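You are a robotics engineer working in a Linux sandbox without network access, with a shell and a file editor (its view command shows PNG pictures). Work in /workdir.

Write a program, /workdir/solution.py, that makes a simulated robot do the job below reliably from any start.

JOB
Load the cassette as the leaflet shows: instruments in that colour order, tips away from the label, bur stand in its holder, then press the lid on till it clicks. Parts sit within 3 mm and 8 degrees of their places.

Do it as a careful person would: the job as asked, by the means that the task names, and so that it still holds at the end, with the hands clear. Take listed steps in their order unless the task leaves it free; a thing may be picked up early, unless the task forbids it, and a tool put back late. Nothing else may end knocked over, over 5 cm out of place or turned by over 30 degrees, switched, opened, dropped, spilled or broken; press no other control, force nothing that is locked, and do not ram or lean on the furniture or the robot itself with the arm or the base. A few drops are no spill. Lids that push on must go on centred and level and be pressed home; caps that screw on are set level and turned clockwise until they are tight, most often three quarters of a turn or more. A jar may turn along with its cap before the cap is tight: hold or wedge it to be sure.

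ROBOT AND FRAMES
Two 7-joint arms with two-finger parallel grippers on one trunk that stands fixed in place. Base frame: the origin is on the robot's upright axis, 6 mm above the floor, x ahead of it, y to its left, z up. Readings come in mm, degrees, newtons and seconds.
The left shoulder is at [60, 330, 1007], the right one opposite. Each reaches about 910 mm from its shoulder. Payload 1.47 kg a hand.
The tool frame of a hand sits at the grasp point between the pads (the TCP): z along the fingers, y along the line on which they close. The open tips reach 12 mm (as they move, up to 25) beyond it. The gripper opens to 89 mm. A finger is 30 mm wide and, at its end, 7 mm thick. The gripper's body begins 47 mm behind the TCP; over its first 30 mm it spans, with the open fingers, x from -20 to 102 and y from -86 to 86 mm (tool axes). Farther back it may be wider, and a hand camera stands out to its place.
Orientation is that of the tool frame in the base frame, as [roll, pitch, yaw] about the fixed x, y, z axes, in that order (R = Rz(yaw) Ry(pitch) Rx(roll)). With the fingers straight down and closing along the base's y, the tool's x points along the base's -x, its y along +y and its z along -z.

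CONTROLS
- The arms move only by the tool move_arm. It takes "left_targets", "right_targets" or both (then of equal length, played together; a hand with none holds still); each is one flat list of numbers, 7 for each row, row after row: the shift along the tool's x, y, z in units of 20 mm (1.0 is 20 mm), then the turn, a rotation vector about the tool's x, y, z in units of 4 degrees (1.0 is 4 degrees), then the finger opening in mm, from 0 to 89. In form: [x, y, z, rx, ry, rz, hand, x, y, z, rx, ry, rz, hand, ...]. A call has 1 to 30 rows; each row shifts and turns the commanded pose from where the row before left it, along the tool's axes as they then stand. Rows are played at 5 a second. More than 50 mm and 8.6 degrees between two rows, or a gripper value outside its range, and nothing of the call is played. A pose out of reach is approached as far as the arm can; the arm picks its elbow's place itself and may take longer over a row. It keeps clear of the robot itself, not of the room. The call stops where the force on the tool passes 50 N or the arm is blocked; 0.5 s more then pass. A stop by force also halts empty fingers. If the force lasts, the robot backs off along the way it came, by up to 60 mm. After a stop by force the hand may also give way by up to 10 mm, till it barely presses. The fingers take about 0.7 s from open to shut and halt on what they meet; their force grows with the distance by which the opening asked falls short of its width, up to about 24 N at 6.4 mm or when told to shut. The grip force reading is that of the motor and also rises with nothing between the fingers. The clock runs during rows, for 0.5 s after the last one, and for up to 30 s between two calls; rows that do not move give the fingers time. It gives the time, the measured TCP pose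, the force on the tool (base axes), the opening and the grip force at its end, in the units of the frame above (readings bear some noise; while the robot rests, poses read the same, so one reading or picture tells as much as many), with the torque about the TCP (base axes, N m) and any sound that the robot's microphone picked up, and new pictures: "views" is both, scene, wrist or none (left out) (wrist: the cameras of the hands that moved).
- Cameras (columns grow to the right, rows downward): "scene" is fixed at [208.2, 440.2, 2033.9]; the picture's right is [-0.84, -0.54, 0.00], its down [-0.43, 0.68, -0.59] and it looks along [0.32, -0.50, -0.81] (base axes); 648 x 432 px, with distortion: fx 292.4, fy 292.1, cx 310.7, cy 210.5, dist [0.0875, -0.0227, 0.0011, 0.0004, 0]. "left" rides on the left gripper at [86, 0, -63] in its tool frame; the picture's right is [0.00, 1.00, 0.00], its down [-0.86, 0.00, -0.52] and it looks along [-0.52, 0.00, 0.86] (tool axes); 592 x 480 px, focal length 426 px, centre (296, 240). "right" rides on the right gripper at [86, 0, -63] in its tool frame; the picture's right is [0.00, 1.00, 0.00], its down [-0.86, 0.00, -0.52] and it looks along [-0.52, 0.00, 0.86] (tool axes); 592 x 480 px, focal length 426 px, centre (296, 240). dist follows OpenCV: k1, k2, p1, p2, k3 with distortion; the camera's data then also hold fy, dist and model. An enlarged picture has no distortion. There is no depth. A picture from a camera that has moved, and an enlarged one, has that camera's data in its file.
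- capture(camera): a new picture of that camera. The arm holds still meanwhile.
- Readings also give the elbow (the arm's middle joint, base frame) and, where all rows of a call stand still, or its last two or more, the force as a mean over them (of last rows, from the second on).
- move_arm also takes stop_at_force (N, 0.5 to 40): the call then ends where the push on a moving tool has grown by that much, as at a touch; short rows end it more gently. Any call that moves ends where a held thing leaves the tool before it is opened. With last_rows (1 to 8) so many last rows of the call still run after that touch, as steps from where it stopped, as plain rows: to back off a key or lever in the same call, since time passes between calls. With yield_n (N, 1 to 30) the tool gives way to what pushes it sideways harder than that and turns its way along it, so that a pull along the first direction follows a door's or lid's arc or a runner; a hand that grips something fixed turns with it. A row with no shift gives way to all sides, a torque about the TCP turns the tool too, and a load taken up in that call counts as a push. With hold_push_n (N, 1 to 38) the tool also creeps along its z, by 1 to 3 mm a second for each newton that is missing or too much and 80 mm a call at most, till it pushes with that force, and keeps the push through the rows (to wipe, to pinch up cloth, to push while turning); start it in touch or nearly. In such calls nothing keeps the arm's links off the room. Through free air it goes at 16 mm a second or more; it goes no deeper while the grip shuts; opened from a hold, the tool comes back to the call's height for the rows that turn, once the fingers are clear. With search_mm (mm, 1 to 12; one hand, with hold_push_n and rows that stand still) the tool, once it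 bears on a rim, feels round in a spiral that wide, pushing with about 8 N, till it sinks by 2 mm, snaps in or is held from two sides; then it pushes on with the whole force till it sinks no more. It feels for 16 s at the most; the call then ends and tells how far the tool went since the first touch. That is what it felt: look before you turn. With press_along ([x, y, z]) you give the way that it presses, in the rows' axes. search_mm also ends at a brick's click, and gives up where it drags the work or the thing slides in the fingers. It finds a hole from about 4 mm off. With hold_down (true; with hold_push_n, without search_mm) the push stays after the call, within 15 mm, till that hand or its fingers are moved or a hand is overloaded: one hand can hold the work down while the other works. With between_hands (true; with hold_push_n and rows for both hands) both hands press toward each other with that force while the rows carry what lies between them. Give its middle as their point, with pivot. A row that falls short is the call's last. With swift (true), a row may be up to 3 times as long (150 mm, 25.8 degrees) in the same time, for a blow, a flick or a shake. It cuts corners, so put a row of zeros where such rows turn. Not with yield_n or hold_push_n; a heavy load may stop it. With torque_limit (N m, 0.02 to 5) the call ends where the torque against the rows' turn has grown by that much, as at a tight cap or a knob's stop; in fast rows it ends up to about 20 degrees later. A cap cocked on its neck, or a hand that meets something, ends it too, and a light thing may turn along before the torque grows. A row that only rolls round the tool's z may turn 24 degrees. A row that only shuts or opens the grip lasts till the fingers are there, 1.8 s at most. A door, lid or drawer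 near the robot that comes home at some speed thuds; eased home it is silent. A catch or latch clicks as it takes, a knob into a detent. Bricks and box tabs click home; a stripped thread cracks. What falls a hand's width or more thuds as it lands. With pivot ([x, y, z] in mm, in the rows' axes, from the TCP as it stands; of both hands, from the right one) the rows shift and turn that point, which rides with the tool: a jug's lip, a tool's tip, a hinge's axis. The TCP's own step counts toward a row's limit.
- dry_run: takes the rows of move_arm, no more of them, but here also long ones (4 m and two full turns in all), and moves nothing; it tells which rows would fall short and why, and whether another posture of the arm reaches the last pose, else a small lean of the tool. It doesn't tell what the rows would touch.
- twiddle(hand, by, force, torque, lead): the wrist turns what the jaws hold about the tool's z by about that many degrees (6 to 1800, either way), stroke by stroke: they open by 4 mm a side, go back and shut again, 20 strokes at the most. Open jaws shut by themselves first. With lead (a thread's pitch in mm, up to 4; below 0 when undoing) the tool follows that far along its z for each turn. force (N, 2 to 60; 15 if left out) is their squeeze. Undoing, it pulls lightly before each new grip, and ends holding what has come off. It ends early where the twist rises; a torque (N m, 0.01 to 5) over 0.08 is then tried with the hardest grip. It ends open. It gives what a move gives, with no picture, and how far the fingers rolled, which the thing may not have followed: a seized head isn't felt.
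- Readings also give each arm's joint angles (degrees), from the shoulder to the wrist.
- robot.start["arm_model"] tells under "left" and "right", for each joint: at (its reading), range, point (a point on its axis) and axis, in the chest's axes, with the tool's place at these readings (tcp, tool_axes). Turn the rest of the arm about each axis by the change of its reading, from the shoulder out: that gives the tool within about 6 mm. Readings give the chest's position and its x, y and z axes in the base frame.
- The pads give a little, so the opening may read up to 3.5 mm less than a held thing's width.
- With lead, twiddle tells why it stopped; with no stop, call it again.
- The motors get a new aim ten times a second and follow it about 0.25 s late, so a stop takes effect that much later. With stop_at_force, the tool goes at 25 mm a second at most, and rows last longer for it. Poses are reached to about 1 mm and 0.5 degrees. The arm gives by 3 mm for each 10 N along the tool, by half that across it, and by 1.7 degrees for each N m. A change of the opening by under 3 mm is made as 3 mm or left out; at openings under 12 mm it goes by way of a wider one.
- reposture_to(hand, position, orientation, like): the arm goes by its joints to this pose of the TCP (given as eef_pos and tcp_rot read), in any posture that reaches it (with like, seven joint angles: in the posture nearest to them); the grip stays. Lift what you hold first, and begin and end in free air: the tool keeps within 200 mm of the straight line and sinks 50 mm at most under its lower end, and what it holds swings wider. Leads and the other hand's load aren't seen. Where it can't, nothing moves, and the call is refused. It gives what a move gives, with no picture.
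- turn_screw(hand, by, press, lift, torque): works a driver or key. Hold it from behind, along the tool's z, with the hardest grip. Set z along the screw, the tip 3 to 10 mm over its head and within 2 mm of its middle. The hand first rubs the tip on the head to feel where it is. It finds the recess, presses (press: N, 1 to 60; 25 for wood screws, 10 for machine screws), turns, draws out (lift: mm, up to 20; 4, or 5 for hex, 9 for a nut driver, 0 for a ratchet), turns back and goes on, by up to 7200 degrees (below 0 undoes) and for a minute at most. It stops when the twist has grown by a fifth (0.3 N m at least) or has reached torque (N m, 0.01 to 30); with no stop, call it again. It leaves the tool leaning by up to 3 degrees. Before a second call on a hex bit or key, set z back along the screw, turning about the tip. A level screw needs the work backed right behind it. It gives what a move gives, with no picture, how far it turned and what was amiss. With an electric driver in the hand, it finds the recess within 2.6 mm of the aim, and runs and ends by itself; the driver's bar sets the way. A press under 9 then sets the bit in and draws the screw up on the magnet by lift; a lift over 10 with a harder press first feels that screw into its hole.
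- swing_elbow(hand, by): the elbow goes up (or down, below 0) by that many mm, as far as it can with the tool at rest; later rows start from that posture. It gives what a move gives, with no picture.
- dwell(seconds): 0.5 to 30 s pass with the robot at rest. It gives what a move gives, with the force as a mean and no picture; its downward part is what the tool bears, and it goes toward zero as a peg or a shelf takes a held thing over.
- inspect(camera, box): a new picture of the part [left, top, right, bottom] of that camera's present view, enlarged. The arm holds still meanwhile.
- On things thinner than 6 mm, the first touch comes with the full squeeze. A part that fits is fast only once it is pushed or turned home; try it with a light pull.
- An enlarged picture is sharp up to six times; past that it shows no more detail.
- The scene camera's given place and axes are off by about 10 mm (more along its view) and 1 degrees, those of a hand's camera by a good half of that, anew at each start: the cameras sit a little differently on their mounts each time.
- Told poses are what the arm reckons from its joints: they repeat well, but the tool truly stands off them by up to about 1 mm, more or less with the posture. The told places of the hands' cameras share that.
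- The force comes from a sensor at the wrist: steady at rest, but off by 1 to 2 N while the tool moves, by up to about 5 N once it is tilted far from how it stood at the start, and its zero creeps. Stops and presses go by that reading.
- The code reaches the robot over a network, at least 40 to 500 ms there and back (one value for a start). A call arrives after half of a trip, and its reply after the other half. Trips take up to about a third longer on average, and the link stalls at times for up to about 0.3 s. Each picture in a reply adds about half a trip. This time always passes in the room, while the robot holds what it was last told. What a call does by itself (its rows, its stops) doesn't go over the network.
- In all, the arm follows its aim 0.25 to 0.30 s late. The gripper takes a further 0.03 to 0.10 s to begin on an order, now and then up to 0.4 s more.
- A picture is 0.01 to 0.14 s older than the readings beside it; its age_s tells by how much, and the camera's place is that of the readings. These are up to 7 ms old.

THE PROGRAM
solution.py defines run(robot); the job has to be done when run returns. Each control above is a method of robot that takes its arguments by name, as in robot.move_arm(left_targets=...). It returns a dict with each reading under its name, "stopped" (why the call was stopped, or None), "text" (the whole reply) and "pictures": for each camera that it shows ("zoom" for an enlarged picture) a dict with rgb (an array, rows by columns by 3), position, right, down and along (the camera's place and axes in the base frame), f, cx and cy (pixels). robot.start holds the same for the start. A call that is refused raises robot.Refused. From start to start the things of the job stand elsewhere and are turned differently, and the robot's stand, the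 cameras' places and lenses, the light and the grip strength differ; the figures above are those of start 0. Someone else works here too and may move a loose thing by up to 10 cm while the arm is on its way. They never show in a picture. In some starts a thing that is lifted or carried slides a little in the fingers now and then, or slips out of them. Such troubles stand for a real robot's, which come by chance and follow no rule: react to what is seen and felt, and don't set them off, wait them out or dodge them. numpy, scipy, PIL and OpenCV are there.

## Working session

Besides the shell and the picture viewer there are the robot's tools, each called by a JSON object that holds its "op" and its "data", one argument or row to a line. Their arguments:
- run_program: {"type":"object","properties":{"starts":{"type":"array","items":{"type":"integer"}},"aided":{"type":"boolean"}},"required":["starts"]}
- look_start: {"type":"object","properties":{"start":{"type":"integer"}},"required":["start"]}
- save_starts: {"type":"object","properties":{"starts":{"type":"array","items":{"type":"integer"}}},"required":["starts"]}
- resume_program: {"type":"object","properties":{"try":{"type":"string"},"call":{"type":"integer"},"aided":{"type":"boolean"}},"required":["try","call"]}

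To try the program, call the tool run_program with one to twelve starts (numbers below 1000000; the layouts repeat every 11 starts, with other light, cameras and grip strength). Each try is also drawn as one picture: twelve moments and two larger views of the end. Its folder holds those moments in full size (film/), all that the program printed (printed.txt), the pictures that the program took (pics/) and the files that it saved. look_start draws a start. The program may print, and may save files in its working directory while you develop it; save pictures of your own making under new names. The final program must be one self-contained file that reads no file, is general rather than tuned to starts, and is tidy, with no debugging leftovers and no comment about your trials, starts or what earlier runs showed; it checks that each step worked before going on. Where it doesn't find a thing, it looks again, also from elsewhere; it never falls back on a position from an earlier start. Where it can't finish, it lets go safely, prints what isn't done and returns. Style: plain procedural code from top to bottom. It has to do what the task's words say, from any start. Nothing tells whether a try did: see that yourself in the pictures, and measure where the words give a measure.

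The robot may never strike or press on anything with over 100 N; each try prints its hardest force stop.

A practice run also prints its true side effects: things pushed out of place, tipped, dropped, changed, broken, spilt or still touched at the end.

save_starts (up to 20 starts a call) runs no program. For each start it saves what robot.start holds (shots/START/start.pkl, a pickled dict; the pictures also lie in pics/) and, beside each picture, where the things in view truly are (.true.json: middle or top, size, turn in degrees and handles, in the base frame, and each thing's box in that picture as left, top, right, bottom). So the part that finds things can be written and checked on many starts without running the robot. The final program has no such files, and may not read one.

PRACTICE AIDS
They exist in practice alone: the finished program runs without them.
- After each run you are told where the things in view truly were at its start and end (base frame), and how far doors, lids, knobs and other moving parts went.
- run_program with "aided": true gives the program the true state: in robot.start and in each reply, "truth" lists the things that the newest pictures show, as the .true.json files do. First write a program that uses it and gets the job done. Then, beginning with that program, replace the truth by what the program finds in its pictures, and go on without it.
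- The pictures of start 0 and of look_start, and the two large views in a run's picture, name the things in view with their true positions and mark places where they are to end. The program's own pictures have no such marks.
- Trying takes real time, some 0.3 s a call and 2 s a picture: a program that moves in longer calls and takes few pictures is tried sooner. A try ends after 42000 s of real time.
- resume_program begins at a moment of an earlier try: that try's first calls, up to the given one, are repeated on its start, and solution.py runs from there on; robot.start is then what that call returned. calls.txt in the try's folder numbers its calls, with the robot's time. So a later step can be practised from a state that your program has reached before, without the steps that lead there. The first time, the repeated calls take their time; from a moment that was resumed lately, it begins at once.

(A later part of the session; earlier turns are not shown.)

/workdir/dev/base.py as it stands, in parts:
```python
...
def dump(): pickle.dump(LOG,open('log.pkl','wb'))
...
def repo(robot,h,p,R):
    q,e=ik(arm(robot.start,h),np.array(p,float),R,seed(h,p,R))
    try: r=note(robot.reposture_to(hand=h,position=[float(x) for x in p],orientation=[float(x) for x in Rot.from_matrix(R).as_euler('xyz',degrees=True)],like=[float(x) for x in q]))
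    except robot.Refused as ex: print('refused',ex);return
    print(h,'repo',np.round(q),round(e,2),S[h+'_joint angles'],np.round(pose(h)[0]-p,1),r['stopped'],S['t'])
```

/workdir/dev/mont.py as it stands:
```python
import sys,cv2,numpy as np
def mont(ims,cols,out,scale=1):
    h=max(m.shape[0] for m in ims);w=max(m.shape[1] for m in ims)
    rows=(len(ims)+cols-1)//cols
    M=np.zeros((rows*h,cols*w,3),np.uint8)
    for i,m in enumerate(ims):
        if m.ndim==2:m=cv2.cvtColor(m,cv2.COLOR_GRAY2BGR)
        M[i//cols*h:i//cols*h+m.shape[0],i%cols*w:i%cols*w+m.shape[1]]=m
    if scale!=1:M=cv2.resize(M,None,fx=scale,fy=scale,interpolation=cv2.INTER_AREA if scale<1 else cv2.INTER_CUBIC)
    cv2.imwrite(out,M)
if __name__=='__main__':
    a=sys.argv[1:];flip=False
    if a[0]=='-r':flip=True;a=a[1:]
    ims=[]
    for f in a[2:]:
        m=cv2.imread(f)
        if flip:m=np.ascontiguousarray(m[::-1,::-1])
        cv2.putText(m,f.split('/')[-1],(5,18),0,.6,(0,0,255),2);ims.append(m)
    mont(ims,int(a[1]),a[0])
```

{"op": "run_program", "data": {
  "starts": [2],
  "aided": true
}}

```text
start 2: the program ran to its end; ended at 150 s after 122 calls; force stops 2, the hardest at 79 N; side effects: none; picture: runs/004_start2/film.png
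truly, at the start (base frame, mm): open instrument cassette middle [689.0, 23.0, 763.0], turned -95.0 degrees; blue mouth mirror middle [729.0, -255.0, 765.0], turned -180.0 degrees; yellow dental probe middle [636.0, -255.0, 765.0], turned 0.0 degrees; green gum probe middle [791.0, -255.0, 765.0], turned -180.0 degrees; orange spoon excavator middle [574.0, -254.0, 766.0], turned -180.0 degrees; red filling plugger middle [667.0, -257.0, 766.0], turned 0.0 degrees; purple ball burnisher middle [760.0, -257.0, 766.0], turned 0.0 degrees; pink hand scaler middle [605.0, -255.0, 766.0], turned -180.0 degrees; black cement spatula middle [698.0, -255.0, 766.0], turned -180.0 degrees; gold bur stand middle [835.0, -255.0, 762.0], turned 0.0 degrees; cassette lid middle [691.0, 328.0, 765.0], turned 16.0 degrees; blue lid board middle [691.0, 328.0, 751.0], turned -74.0 degrees; white instrument board middle [707.0, -255.0, 756.0], turned -90.0 degrees
truly, at the end (base frame, mm): open instrument cassette middle [689.0, 23.0, 763.0], turned -95.0 degrees; blue mouth mirror middle [729.0, -255.0, 765.0], turned -180.0 degrees; yellow dental probe middle [636.0, -255.0, 765.0], turned 0.0 degrees; green gum probe middle [791.0, -255.0, 765.0], turned -180.0 degrees; orange spoon excavator middle [574.0, -254.0, 766.0], turned -180.0 degrees; red filling plugger middle [667.0, -257.0, 766.0], turned 0.0 degrees; purple ball burnisher middle [760.0, -257.0, 766.0], turned 0.0 degrees; pink hand scaler middle [605.0, -255.0, 766.0], turned -180.0 degrees; black cement spatula middle [698.0, -255.0, 766.0], turned -180.0 degrees; gold bur stand middle [835.0, -255.0, 762.0], turned 0.0 degrees; cassette lid middle [691.0, 328.0, 765.0], turned 16.0 degrees; blue lid board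 middle [691.0, 328.0, 751.0], turned -74.0 degrees; white instrument board middle [707.0, -255.0, 756.0], turned -90.0 degrees
, 103.1, 13.4, 43.1, -28.1] F [0.2, 0.4, 0.3] gap 12.0 0.0 t 107.2
touch 12 [600.1, -520.6, 771.1] [0.1, 0.4, 0.2] 12.0
right go [ 600 -520  785] err [-0.1  1.  -0.7] 0.64 None [-4.9, 33.9, -16.1, 103.3, 12.1, 44.3, -27.4] F [0.0, 0.2, -0.1] gap 12.0 0.0 t 109.1
right go [ 600 -520  785] err [ 0.1 -0.8  0.9] 0.24 None [-5.5, 33.9, -15.8, 102.9, 12.8, 44.9, -27.8] F [0.2, 0.1, 0.3] gap 0.0 22.5 t 110.4
right go [ 600 -520  750] err [ 0.4 -0.7 20.1] 0.24 stopped in row 15 (right hand): the force on the tool changed by as much as was asked; the commanded pose now lies on the row's line, as far along as the tool got [-5.9, 35.7, -15.3, 102.9, 13.3, 43.2, -28.1] F [0.4, 0.1, 0.4] gap 0.0 22.9 t 115.5
touch 0 [600.4, -520.9, 770.2] [0.6, 0.1, 0.3] 0.0
right go [ 600 -520  785] err [-0.8  1.5  0. ] 0.22 None [-5.1, 33.8, -15.9, 103.2, 12.3, 44.8, -27.2] F [0.2, 0.7, -0.4] gap 0.0 22.9 t 117.4
right go [ 600 -400 1000] err [ 0.3 -1.3 -0.5] 0.32 None [6.2, 13.8, -15.4, 94.9, 3.6, 71.7, -10.0] F [0.5, 0.0, -0.2] gap 88.8 0.1 t 119.4
right go [ 560 -300 1000] err [-0.3  0.1  0.3] 0.41 None [18.6, 5.0, -16.0, 105.6, 1.9, 69.6, 92.0] F [0.2, 0.5, 0.0] gap 88.8 0.1 t 122.6
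right go [ 560.   -61.7 1060.8] err [ 0.4 -0.2  1. ] 0.5 None [16.9, 7.8, -8.2, 108.0, 65.1, 70.1, 71.3] F [0.0, 0.4, 0.1] gap 88.8 0.1 t 124.8
left go [ 560  100 1000] err [113.3  -4.8 -94.4] 131.83 None [-18.9, 84.5, 105.6, 71.7, -92.9, 103.4, -175.5] F [-0.2, 0.2, -0.2] gap 88.8 0.2 t 125.6
left go [ 560  100 1000] err [113.3  -4.6 -94.4] 131.83 None [-18.9, 84.5, 105.6, 71.7, -92.9, 103.4, -175.5] F [0.0, 0.1, -0.3] gap 50.0 0.2 t 128.5
left go [ 560  100 1000] err [113.3  -4.6 -94.4] 131.83 None [-18.9, 84.5, 105.6, 71.7, -92.9, 103.4, -175.5] F [-0.1, 0.2, -0.2] gap 23.9 0.0 t 130.9
left go [ 560  100 1000] err [113.3  -4.6 -94.4] 131.83 None [-18.9, 84.5, 105.6, 71.7, -92.9, 103.4, -175.5] F [0.1, 0.1, -0.4] gap 12.0 0.1 t 134.1
left go [ 560  100 1000] err [ 0.  -0.2  0.5] 0.42 None [-27.6, 76.2, 112.9, 87.1, -76.1, 112.9, -24.5] F [-0.1, -0.1, -0.4] gap 88.3 0.1 t 139.9
left go [ 560  100 1000] err [-0.1 -0.4 -0.9] 0.47 None [-27.6, 76.2, 112.7, 87.4, -76.4, 112.9, -25.0] F [0.1, 0.1, -0.4] gap 49.6 0.0 t 142.3
left go [ 560  100 1000] err [0.6 0.  0.6] 0.24 None [-27.6, 76.1, 112.8, 86.9, -76.1, 112.9, -24.8] F [-0.1, 0.1, -0.3] gap 23.7 0.0 t 145.2
left go [ 560  100 1000] err [-0.9  0.5 -0.5] 0.24 None [-27.5, 77.0, 113.6, 87.3, -76.8, 113.6, -24.4] F [0.1, 0.3, -0.5] gap 11.6 0.1 t 148.2
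```

```bash
cd /workdir/runs/004_start2; sed 's/the force on the tool changed.*got//' printed.txt | cut -c1-330 | head -24; grep touch printed.txt; cat > /workdir/dev/lg.py <<'EOF'
import sys,pickle,cv2,numpy as np
sys.path.insert(0,'/workdir/dev')
from mont import mont
L=pickle.load(open(sys.argv[1]+'/log.pkl','rb'))
ims=[]
for i,l in enumerate(L):
    if l['tag'] in sys.argv[2].split(','):
        m=np.ascontiguousarray(l['pic']['rgb'][...,::-1]);cv2.putText(m,f"{i} {l['hand']} {l['tag']}",(5,18),0,.6,(0,0,255),2);ims.append(m)
mont(ims,int(sys.argv[4]),sys.argv[3],float(sys.argv[5]) if len(sys.argv)>5 else 1)
EOF
python3 /workdir/dev/lg.py . cas /tmp/a.png 4 .7; python3 /workdir/dev/lg.py . grip,fing /tmp/b.png 4 .7
```

```text
left repo [ -6.  -2.   0. 114.   0.  68.  -6.] 0.0 [5.5, -2.4, -11.6, 114.1, -0.4, 68.3, -6.0] [ 0.   0.1 -0.2] None 3.8
right repo [ -6.  -2.  -0. 114.   0.  68.  -6.] 0.0 [-2.6, -2.3, -3.7, 114.1, 0.1, 68.2, -6.4] [ 0.7 -0.5  0.1] None 7.0
left go [699.2  15.5 973.2] err [1.3 1.1 0. ] 0.52 None [24.2, 45.3, 3.6, 53.0, -2.9, 71.7, -2.5] F [0.1, 0.0, 0.1] gap 88.8 0.0 t 9.8
left go [646.7  45.1 873.5] err [ 1.2 -1.1  0.3] 0.22 None [21.4, 26.8, 4.7, 106.8, -1.9, 21.4, -3.3] F [0.1, 0.0, -0.3] gap 88.8 0.1 t 11.9
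left go [664.1  80.3 935.6] err [-1.2  0.9  0.1] 0.14 None [33.4, 26.9, -13.8, 91.5, 10.4, 47.8, 75.7] F [0.1, 0.0, -0.3] gap 88.8 0.0 t 16.1
left go [631.2  10.  936.7] err [-0.1 -0.3 -0.2] 0.22 None [17.9, 27.2, 14.0, 91.0, -9.1, 47.6, -75.0] F [0.0, -0.1, 0.0] gap 88.8 0.0 t 21.5
left go [650.6  16.2 941.9] err [-0.   0.7  0.1] 0.24 None [15.8, 46.1, 22.9, 56.6, -16.6, 80.2, -134.7] F [0.1, -0.1, -0.4] gap 88.8 0.1 t 23.8
left go [669.5  56.8 941.9] err [-3.2 -8.2  0.6] 15.1 None [-5.8, 76.1, 100.0, 53.7, -84.6, 105.9, -175.1] F [-0.2, -0.2, -0.1] gap 88.8 0.1 t 26.5
left go [ 560  200 1000] err [ 104.6 -151.9  -57.5] 104.4 None [-5.5, 79.0, 105.7, 54.2, -90.2, 108.8, -175.3] F [-0.1, 0.1, -0.2] gap 88.8 0.1 t 27.4
left go [ 520  380 1000] err [ 144.2 -329.3  -57.6] 134.4 None [-5.7, 80.4, 108.4, 55.2, -92.8, 110.2, -175.1] F [-0.1, 0.0, -0.2] gap 88.8 0.1 t 28.2
right go [699.2  30.5 973.2] err [-19.2 -67.8   4.4] 3.1 None [16.2, 37.7, 13.9, 65.7, -8.1, 68.0, 1.9] F [-7.9, -21.5, 4.6] gap 87.2 0.0 t 31.0
right go [646.7   0.9 873.5] err [ 35.6 -31.1  64. ] 7.44 stopped in row 3 (right hand): the force on the tool passed its limit at 55 N (the readings are from after the stop) (hand on the other arm); the commanded pose is now the measured one [10.6, 31.0, 17.3, 88.3, -4.7, 40.8, 0.8] F [1.9, 0.1, -4.0] gap 88.8 0.0 t 32.3
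right go [664.1 -34.3 935.6] err [-2.7  2.4  4.2] 2.1 None [28.9, 29.4, -2.6, 86.5, -0.5, 48.4, 87.0] F [0.3, 0.2, -0.2] gap 88.8 0.0 t 35.5
right go [631.2  36.  936.7] err [ 30.  -61.8   3.5] 124.23 stopped in row 8 (left hand): the force on the tool passed its limit at 79 N (the readings are from after the stop) (hand on the other arm); the commanded pose is now the measured one [21.4, 31.0, 6.7, 83.6, -2.7, 51.2, 42.3] F [1.3, -1.2, -0.2] gap 88.8 0.0 t 37.7
right go [650.6  29.8 941.9] err [ -0.6 -17.1  -1.8] 67.96 None [42.0, 40.4, -15.4, 67.3, 3.5, 66.3, 152.2] F [-16.7, -9.7, 0.8] gap 88.8 0.1 t 41.4
right go [669.5 -10.8 941.9] err [ 2.5 -0.3  0.1] 2.38 None [30.1, 62.4, -10.9, 25.0, 9.3, 94.7, 147.0] F [-0.4, 0.2, 0.4] gap 88.8 0.1 t 42.6
right go [ 560 -200 1000] err [-0.3 -1.1  0.2] 0.17 None [19.7, 7.7, -5.6, 102.2, 0.9, 70.0, 43.7] F [0.0, -0.1, 0.0] gap 88.8 0.0 t 45.9
right go [ 520 -380 1000] err [0.7 0.6 0.6] 0.49 None [8.2, -2.2, -14.2, 113.7, -0.4, 68.7, -6.2] F [0.2, -0.4, 0.3] gap 88.8 0.1 t 47.5
right go [ 600 -520  850] err [-0.2 -2.1  0. ] 0.37 None [-4.5, 28.0, -17.4, 100.5, 9.8, 53.2, -25.7] F [0.2, -0.2, 0.4] gap 88.8 0.0 t 49.2
right go [ 600 -520  785] err [0.1 0.2 0. ] 0.3 None [-4.1, 34.1, -17.2, 103.1, 13.5, 44.6, -27.9] F [0.3, 0.1, 0.2] gap 88.8 0.1 t 50.2
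right go [ 600 -520  750] err [0.5 0.5 8.1] 0.14 stopped in row 26 (right hand):  [-5.0, 37.1, -16.0, 103.1, 14.5, 41.6, -28.7] F [0.1, 0.3, 0.2] gap 88.8 0.1 t 57.6
touch 89 [600.4, -519.5, 758.1] [0.1, 0.2, 0.1] 88.8
right go [ 600 -520  785] err [-0.4  0.6 -1. ] 0.41 None [-4.5, 34.0, -16.7, 103.2, 13.3, 44.5, -28.4] F [0.0, -0.5, 0.2] gap 88.8 0.1 t 59.4
right go [ 600 -520  785] err [ 0.2 -0.4  1.4] 0.14 None [-4.5, 34.0, -16.8, 103.0, 13.3, 44.8, -28.0] F [-0.1, 0.1, 0.0] gap 60.1 0.1 t 60.8
touch 89 [600.4, -519.5, 758.1] [0.1, 0.2, 0.1] 88.8
touch 60 [600.2, -520.6, 766.9] [0.4, 0.2, 0.3] 60.1
touch 50 [599.7, -519.7, 768.6] [0.0, 0.3, 0.2] 50.0
touch 30 [600.6, -520.6, 770.7] [0.2, 0.3, 0.3] 30.0
touch 24 [600.8, -520.6, 771.0] [0.2, 0.3, 0.3] 23.9
touch 18 [600.3, -520.6, 770.8] [0.3, 0.5, 0.3] 18.1
touch 12 [600.1, -520.6, 771.1] [0.1, 0.4, 0.2] 12.0
touch 0 [600.4, -520.9, 770.2] [0.6, 0.1, 0.3] 0.0
```

View /tmp/a.png

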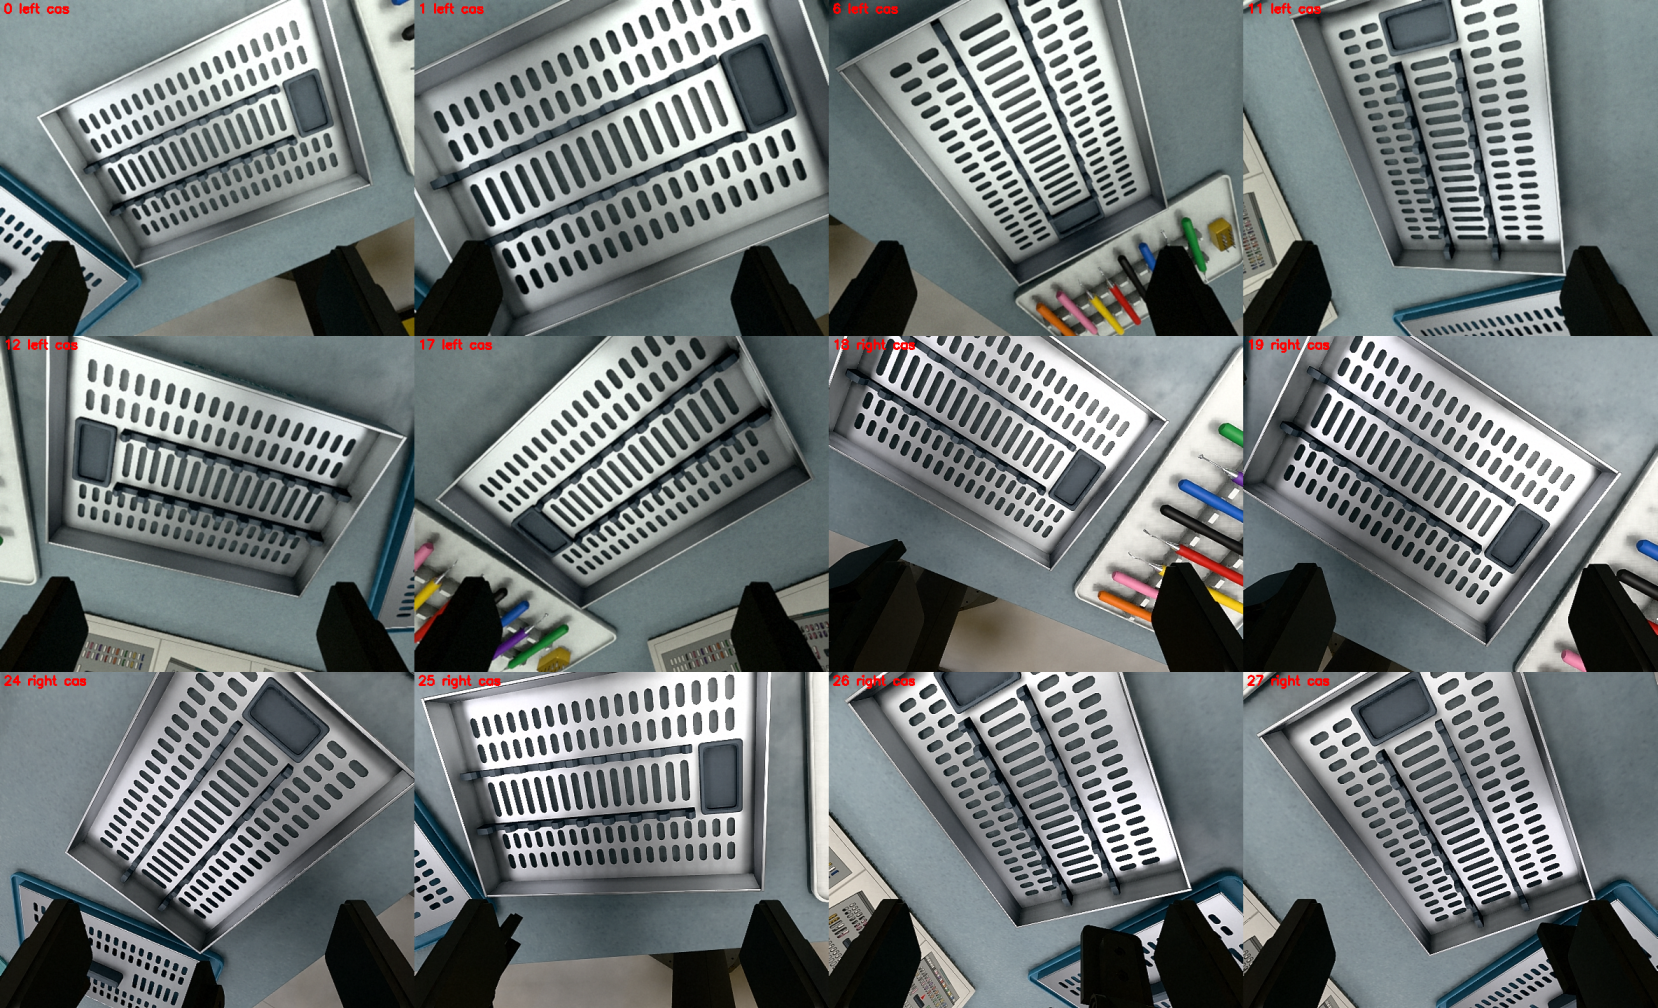

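View /tmp/b.png

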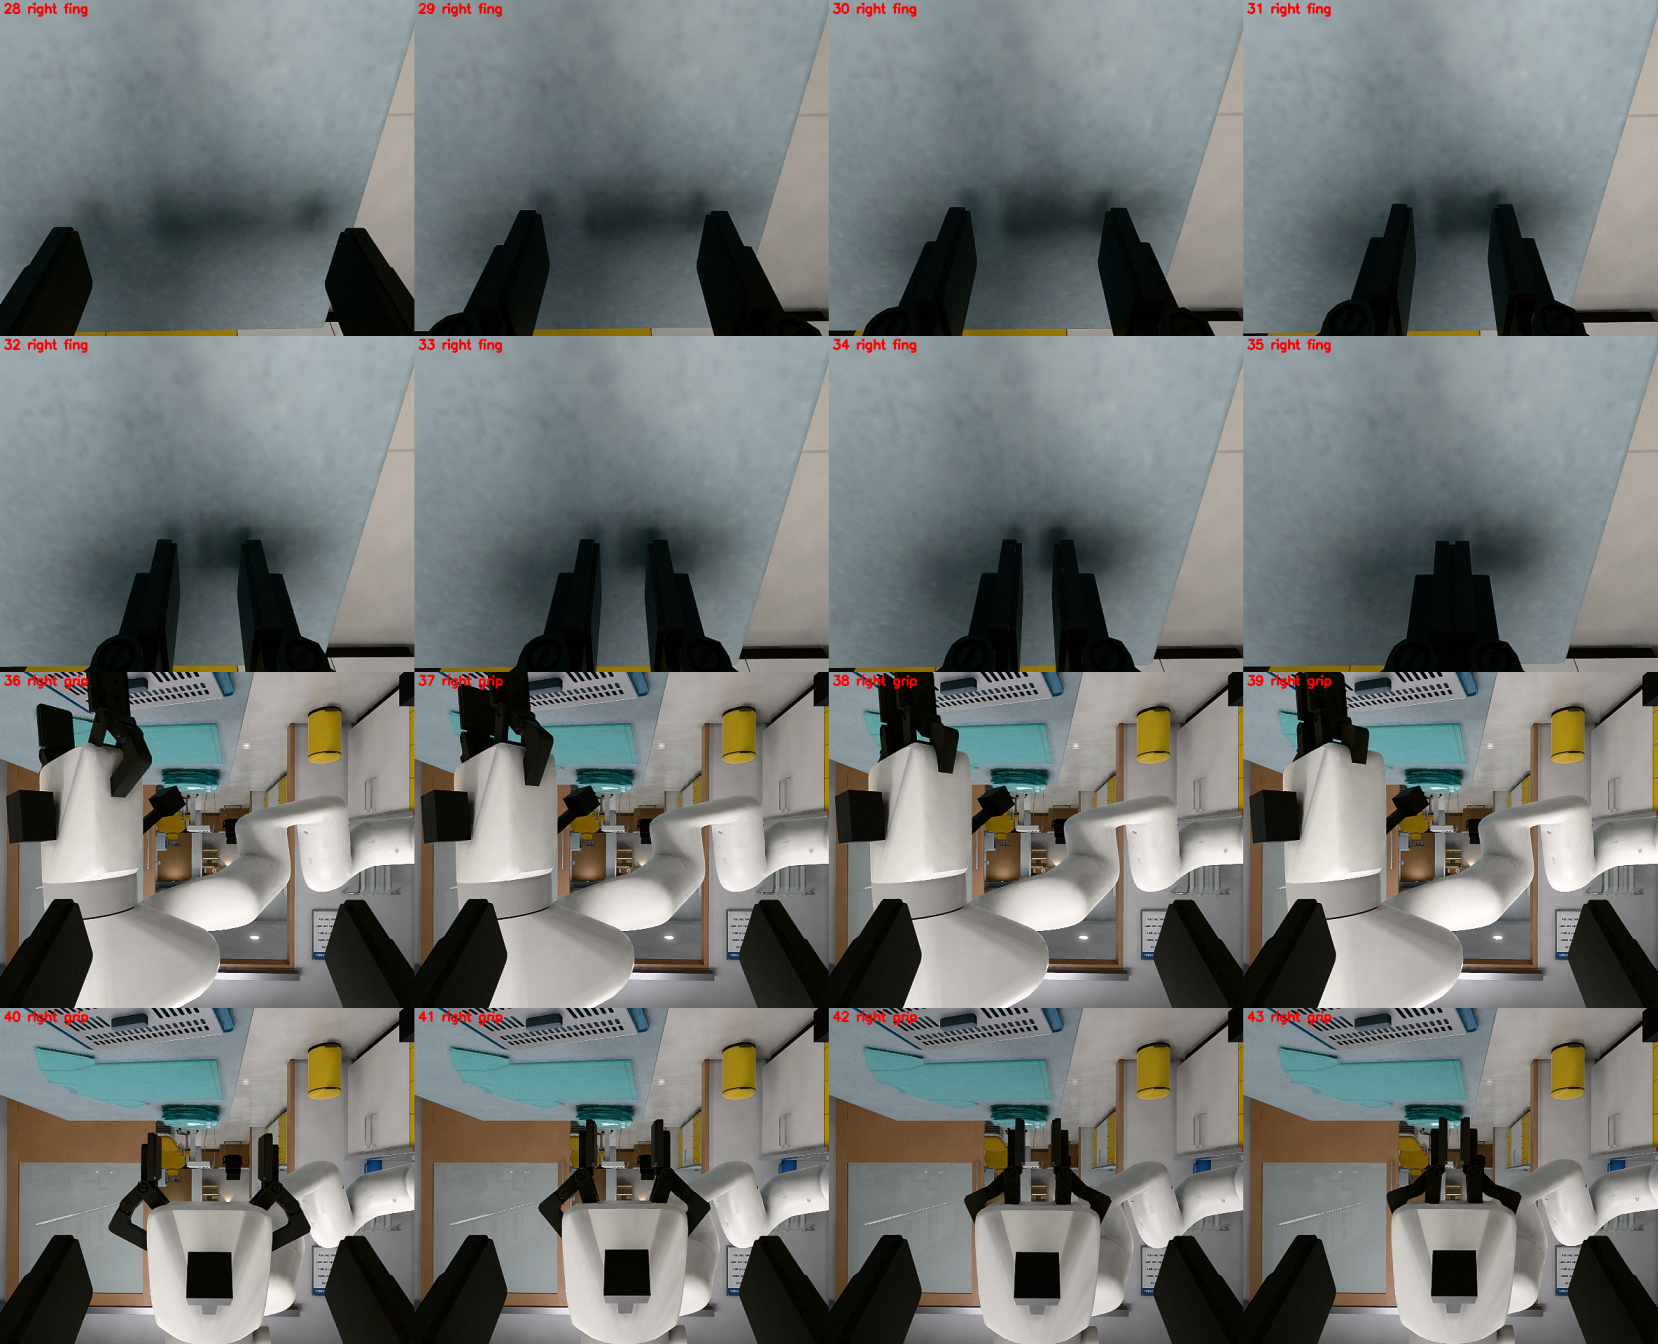

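```bash
cd /workdir/dev; cat > vis0.py <<'EOF'
import numpy as np,cv2,pickle
from scipy.spatial.transform import Rotation as Rot
from scipy.optimize import least_squares
from scipy import ndimage as ndi
np.set_printoptions(precision=2,suppress=True,linewidth=160)
def frame(R=np.eye(3),p=(0,0,0)):
    T=np.eye(4);T[:3,:3]=R;T[:3,3]=p;return T
def twist(v): return frame(Rot.from_rotvec(v[3:6],degrees=True).as_matrix(),v[:3])
def flat(x,y,z,yaw): return twist([x,y,z,0,0,yaw])
inv=np.linalg.inv
def app(T,P): return np.asarray(P,float)@T[:3,:3].T+T[:3,3]
def camT(pic): return frame(Rot.from_matrix(np.c_[pic['right'],pic['down'],pic['along']]).as_matrix(),pic['position'])
def proj(pic,C,P):
    Q=app(inv(C),P);return Q[...,:2]/Q[...,2:]*pic['f']+[pic['cx']-.5,pic['cy']-.5]
def sample(im,uv): return ndi.map_coordinates(im,[uv[...,1],uv[...,0]],order=1,cval=np.nan)
def rect(pic,C,T,w,h,s,z=0):
    u,v=np.meshgrid(np.arange(-w,w,1/s),np.arange(h,-h,-1/s))
    uv=proj(pic,C,app(T,np.stack([u,v,u*0+z],-1))).astype('f4')
    return cv2.remap(pic['rgb'],uv[...,0],uv[...,1],cv2.INTER_CUBIC)
def holes(kind,pitch=12.5,r1=45,r2=67.5):
    H=[]
    for j,y in enumerate((-r2,-r1,0,r1,r2)):
        for i in range(-9,10):
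            if y==0 and (i>6 if kind=='c' else abs(i)<4):continue
            H.append((i*pitch,y,17.5 if y==0 else 8.3,i,j))
    return np.array(H)
def edge(prof,t,at,sign,reach):
    g=sign*np.gradient(prof,axis=1);g=np.where(np.abs(t-at)<=reach,np.nan_to_num(g,nan=-1),-1)
    k=np.clip(g.argmax(1),1,g.shape[1]-2);r=np.arange(len(g));top=g[r,k]
    w=np.clip(g-.6*top[:,None],0,None)*(np.abs(t-t[r,k][:,None])<1)+1e-12
    return (w*t).sum(1)/w.sum(1),top
def measure(pic,C,T,H,reach=2.5):
    im=np.sqrt(cv2.GaussianBlur(pic['rgb'].astype('f4')@np.float32([.6,.4,0]),(0,0),.6)+5)
    s=np.linspace(-1,1,121)
    tx=np.tile(s*7,(len(H),1));o=np.linspace(-4,4,9)
    P=np.zeros((len(H),121,9,3));P[...,0]=(H[:,0,None]+tx)[...,None];P[...,1]=H[:,1,None,None]+o
    px=sample(im,proj(pic,C,app(T,P))).mean(2)
    a,ga=edge(px,tx,-3.1,-1,reach);b,gb=edge(px,tx,3.1,1,reach);cx=H[:,0]+(a+b)/2
    E=[]
    for sg in(-1,1):
        ty=sg*H[:,2,None]+s*5
        P[...,0]=cx[:,None,None]+o/5;P[...,1]=(H[:,1,None]+ty)[...,None]
        py=sample(im,proj(pic,C,app(T,P))).mean(2);E.append(edge(py,ty,sg*H[:,2,None],sg,reach))
    (c,gc),(d,gd)=E
    ok=(np.abs(b-a-6.2)<1)&(np.abs(d-c-2*H[:,2])<1.3)&(np.min([ga,gb,gc,gd],0)>.02)
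    M=np.c_[cx,H[:,1]+(c+d)/2,0*cx]
    return ok,proj(pic,C,app(T,M)),np.c_[b-a,d-c]
def coarse(pic,C,T,H):
    tpl=np.zeros((170,260),'f4')
    for x,y,l,_,_ in H: cv2.line(tpl,(int((130+x)*16),int((85-y-l+3)*16)),(int((130+x)*16),int((85-y+l-3)*16)),-1,6,8,4)
    tpl=cv2.GaussianBlur(tpl,(0,0),1);tpl-=cv2.GaussianBlur(tpl,(0,0),6);best=(-1,)
    for dz in(-8,-4,0,4,8):
      for dy in(-2,-1,0,1,2):
        U=T@flat(0,0,dz,dy);g=np.log(rect(pic,C,U,145,100,1)[...,0].astype('f4')+20);g-=cv2.GaussianBlur(g,(0,0),6);g/=np.sqrt(cv2.GaussianBlur(g*g,(0,0),8))+.03
        _,v,_,l=cv2.minMaxLoc(cv2.matchTemplate(g,tpl,cv2.TM_CCOEFF_NORMED))
        if v>best[0]:best=(v,U@flat(l[0]-15,15-l[1],0,0))
    return best
def fit(pic,C,T,H):
    v,T=coarse(pic,C,T,H)
    for reach in(3,1.5,1.2):
        ok,uv,w=measure(pic,C,T,H,reach);P=np.c_[H[ok,:2],np.zeros(ok.sum())]
        r=least_squares(lambda x:(proj(pic,C,app(T@twist(x),P))-uv[ok]).ravel(),np.zeros(6),loss='soft_l1',f_scale=.3);T=T@twist(r.x)
    return T,ok,uv,w,v,np.sqrt(np.mean(r.fun**2))
def show(T): return np.r_[T[:3,3],Rot.from_matrix(T[:3,:3]).as_euler('xyz',degrees=True)]
EOF
cat > cal0.py <<'EOF'
from vis0 import *
L=pickle.load(open('../runs/004_start2/log.pkl','rb'))
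H=holes('c');D=[]
for i,l in enumerate(L):
    if l['tag'] not in('cas','casz'):continue
    C=camT(l['pic']);T,ok,uv,w,v,rms=fit(l['pic'],C,flat(689,23,748,-95),H)
    tool=frame(l['pose'][1],l['pose'][0])
    print(i,l['hand'][0],l['tag'],show(T),ok.sum(),round(v,2),round(rms,2),np.median(w[ok&(H[:,1]!=0)],0),np.median(w[ok&(H[:,1]==0)],0) if (ok&(H[:,1]==0)).any() else '',show(inv(tool)@C) if l['tag']=='cas' else '')
    D.append((i,l,C,ok,uv,T))
pickle.dump(D,open('/tmp/D.pkl','wb'))
for hand in('left','right'):
  for free in(0,1):
    E=[d for d in D if d[1]['hand']==hand and d[1]['tag']=='cas']
    def res(x):
        Hh=holes('c',*x[10:13]);T=flat(*x[6:10]);o=[]
        for i,l,C,ok,uv,_ in E:
            p=dict(l['pic']);p['f']*=1+x[13]*free;p['cx']+=x[14]*free;p['cy']+=x[15]*free
            u=proj(p,C@twist(x[:6]),app(T,np.c_[Hh[ok,:2],np.zeros(ok.sum())]));n=(u-[296,240])/426;u=u+free*x[16]*426*n*(n**2).sum(1)[:,None]
            o.append((u-uv[ok]).ravel())
        return np.concatenate(o)
    r=least_squares(res,np.r_[np.zeros(6),689,23,748,-95,12.5,45,67.5,0,0,0,0],loss='soft_l1',f_scale=.5)
    print(hand,r.x[:6],r.x[6:10],np.round(r.x[10:],4).tolist(),np.sqrt(np.mean(r.fun**2)))
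EOF
python3 cal0.py 2>&1 | grep -v Warn
```

```text
0 l cas [688.24  22.85 750.57  -0.26  -1.04 -96.12] 92 0.75 0.24 [ 6.48 16.54] [ 6.53 34.49] [ 86.77   0.12 -62.89 -31.18   0.04  90.11]
1 l cas [688.58  23.87 750.66   0.27  -0.69 -96.33] 88 0.73 0.38 [ 6.47 16.8 ] [ 6.52 34.79] [ 87.12  -0.07 -63.11 -31.17   0.01  90.02]
2 l casz [688.5   23.97 749.76   2.23  -1.33 -96.53] 23 0.35 0.56 [ 6.9  17.14]  
3 l casz [688.53  23.98 751.03   0.3   -0.48 -96.32] 20 0.32 0.48 [ 6.8  17.19] [ 6.78 35.15] 
4 l casz [688.86  23.66 751.56  -0.4   -1.13 -96.1 ] 23 0.37 0.46 [ 6.83 17.07] [ 6.88 35.14] 
5 l casz [688.62  23.71 748.49  -2.76  -0.   -96.62] 20 0.31 0.39 [ 6.84 16.98]  
6 l cas [689.25  22.   751.56   1.06   0.42 -95.85] 89 0.72 0.24 [ 5.93 16.19] [ 6.08 34.38] [ 87.11  -0.25 -62.97 -31.12  -0.04  90.06]
7 l casz [689.05  21.85 750.26   0.21   1.   -96.02] 23 0.4 0.39 [ 6.72 16.98] [ 6.75 35.08] 
8 l casz [689.13  22.36 751.43   2.46   1.21 -95.56] 25 0.41 0.38 [ 6.6  16.73]  
9 l casz [689.89  23.43 753.77   0.24   1.21 -96.11] 21 0.35 0.27 [ 6.61 16.66]  
10 l casz [689.03  22.51 752.09   1.24   0.35 -95.71] 18 0.33 0.33 [ 6.46 16.76] [ 6.56 34.72] 
11 l cas [690.15  24.23 751.11  -0.57  -0.31 -96.18] 82 0.72 0.26 [ 6.5  16.54] [ 6.59 34.37] [ 86.36  -0.44 -63.14 -31.12  -0.02  89.99]
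12 l cas [690.8   23.44 751.03  -0.34   0.61 -96.03] 83 0.74 0.25 [ 6.51 16.45] [ 6.57 34.4 ] [ 86.92  -0.12 -63.15 -31.13   0.04  90.07]
13 l casz [689.39  10.86 752.08  -0.36   1.08 -95.99] 23 0.34 0.48 [ 6.73 17.09] [ 6.73 34.97] 
14 l casz [689.95  22.9  754.12   0.71  -0.08 -96.25] 22 0.38 0.48 [ 6.78 16.98] [ 6.79 34.45] 
15 l casz [691.05  23.22 749.27   0.98   0.78 -95.91] 20 0.29 0.28 [ 6.78 16.8 ]  
16 l casz [691.04  23.26 751.02  -0.23   0.52 -96.1 ] 19 0.34 0.42 [ 6.87 17.03] [ 6.83 34.66] 
17 l cas [690.91  22.87 751.18   0.46   0.99 -95.85] 83 0.71 0.25 [ 6.19 16.39] [ 6.27 34.31] [ 87.42   0.3  -63.26 -31.2   -0.02  90.06]
18 r cas [690.8   24.47 749.49  -0.43  -0.21 -95.51] 80 0.66 0.24 [ 6.76 17.07] [ 6.8  35.12] [ 85.56  -1.28 -62.8  -31.17  -0.05  90.01]
19 r cas [689.21  26.57 749.43  -0.24  -0.32 -95.37] 91 0.71 0.29 [ 6.76 17.11] [ 6.77 35.13] [ 84.46  -6.75 -60.94 -31.25   0.13  89.69]
20 r casz [693.28  24.31 754.44   0.33  -0.25 -95.63] 37 0.46 0.45 [ 6.98 17.36] [ 6.97 35.31] 
21 r casz [692.28  22.1  751.65   2.2    1.36 -95.52] 17 0.31 0.48 [ 6.88 17.3 ]  
22 r casz [691.88  37.01 745.34  -3.35  -0.52 -95.44] 22 0.38 0.2 [ 6.98 17.08]  
23 r casz [690.9   24.67 749.3   -0.72   0.   -95.77] 13 0.23 0.27 [ 6.89 17.31] [ 6.9  35.32] 
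24 r cas [690.77  21.01 749.86  -0.12  -0.34 -95.59] 89 0.7 0.25 [ 6.56 17.  ] [ 6.45 34.8 ] [ 85.6   -1.25 -62.8  -31.16   0.05  90.  ]
25 r cas [691.85  22.84 749.75  -0.09  -0.33 -95.52] 92 0.7 0.31 [ 6.83 17.09] [ 6.8  35.15] [ 85.72  -1.52 -62.76 -31.05   0.02  90.03]
26 r cas [688.62  20.23 749.24   0.17  -0.22 -95.65] 79 0.65 0.27 [ 6.86 17.09] [ 6.88 35.03] [ 85.56  -1.52 -62.53 -31.17   0.06  90.02]
27 r cas [688.21  20.15 749.35   0.02  -0.34 -95.65] 89 0.7 0.26 [ 6.81 17.01] [ 6.7  34.83] [ 85.94  -1.6  -62.5  -31.12   0.03  90.07]
left [ 2.09 -2.77 -0.35 -0.37 -0.4  -1.16] [689.68  23.   751.36 -95.19] [12.4535, 44.7885, 67.6886, 0.0, 0.0, 0.0, 0.0] 0.32755251861024465
left [ 2.09 -2.68  0.2  -0.5  -0.44 -1.17] [689.7   23.   751.22 -95.18] [12.4578, 44.8113, 67.7173, -0.0029, -0.2874, 1.2228, 0.0018] 0.3218203124518282
right [ 0.5   1.9   1.41 -0.14  0.19 -0.65] [688.4   22.23 751.46 -94.88] [12.3667, 44.5319, 67.3099, 0.0, 0.0, 0.0, 0.0] 0.9099372570909534
right [ 0.44  2.03  5.16  0.23  0.28 -0.71] [688.39  22.22 751.6  -94.82] [12.3468, 44.4962, 67.2419, -0.0129, 0.5388, -2.5888, 0.0068] 0.8909829862922142
```

```bash
cd /workdir/dev; sed -i 's/r2=67.5/r2=68/; s/17.5 if y==0 else 8.3/17.5 if y==0 else 8.5/; s/b-a-6.2/b-a-6.6/; s/-3.1,-1/-3.3,-1/; s/tx,3.1,1/tx,3.3,1/' vis0.py; cat > geo0.py <<'EOF'
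from vis0 import *
from mont import mont
import warnings;warnings.simplefilter('ignore')
def plane(pic,C,T,o,u,v,ur,vr,s,grid=10):
    a,b=np.meshgrid(np.arange(ur[0],ur[1],1/s),np.arange(vr[1],vr[0],-1/s))
    P=np.array(o)+a[...,None]*np.array(u)+b[...,None]*np.array(v)
    uv=proj(pic,C,app(T,P)).astype('f4')
    m=cv2.remap(pic['rgb'],uv[...,0],uv[...,1],cv2.INTER_CUBIC)[...,::-1]
    m=np.ascontiguousarray((255*(m/255.)**.6).astype('u1'));o=m.copy()
    for x in np.arange(np.ceil(ur[0]/grid)*grid,ur[1],grid):
        X=int(round((x-ur[0])*s));cv2.line(o,(X,0),(X,9999),(0,0,255),1);cv2.putText(m,'%d'%x,(X+2,12),0,.4,(0,0,255),1)
    for y in np.arange(np.ceil(vr[0]/grid)*grid,vr[1],grid):
        Y=int(round((vr[1]-y)*s));cv2.line(o,(0,Y),(9999,Y),(0,0,255),1);cv2.putText(m,'%d'%y,(2,Y-2),0,.4,(0,0,255),1)
    return cv2.addWeighted(m,.7,o,.3,0)
if __name__=='__main__':
    L=pickle.load(open('../runs/004_start2/log.pkl','rb'));H=holes('c');ims=[]
    for i,zs,y in((1,(4,5),-25),(12,(15,16),25)):
        C=camT(L[i]['pic']);T=fit(L[i]['pic'],C,flat(689,23,750,-95),H)[0]@flat(0,0,-4,0)
        ims.append(np.max([plane(L[z]['pic'],C,T,[0,y,0],[1,0,0],[0,0,1],(-140,140),(-5,45),6.5) for z in range(i+1,i+5)],0))
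        ims.append(np.max([plane(L[z]['pic'],C,T,[0,0,21],[1,0,0],[0,1,0],(-140,140),(-40,40),6.5) for z in range(i+1,i+5)],0))
    cv2.imwrite('/tmp/a.png',np.vstack(ims))
EOF
python3 geo0.py
```

```text
(no output)
```

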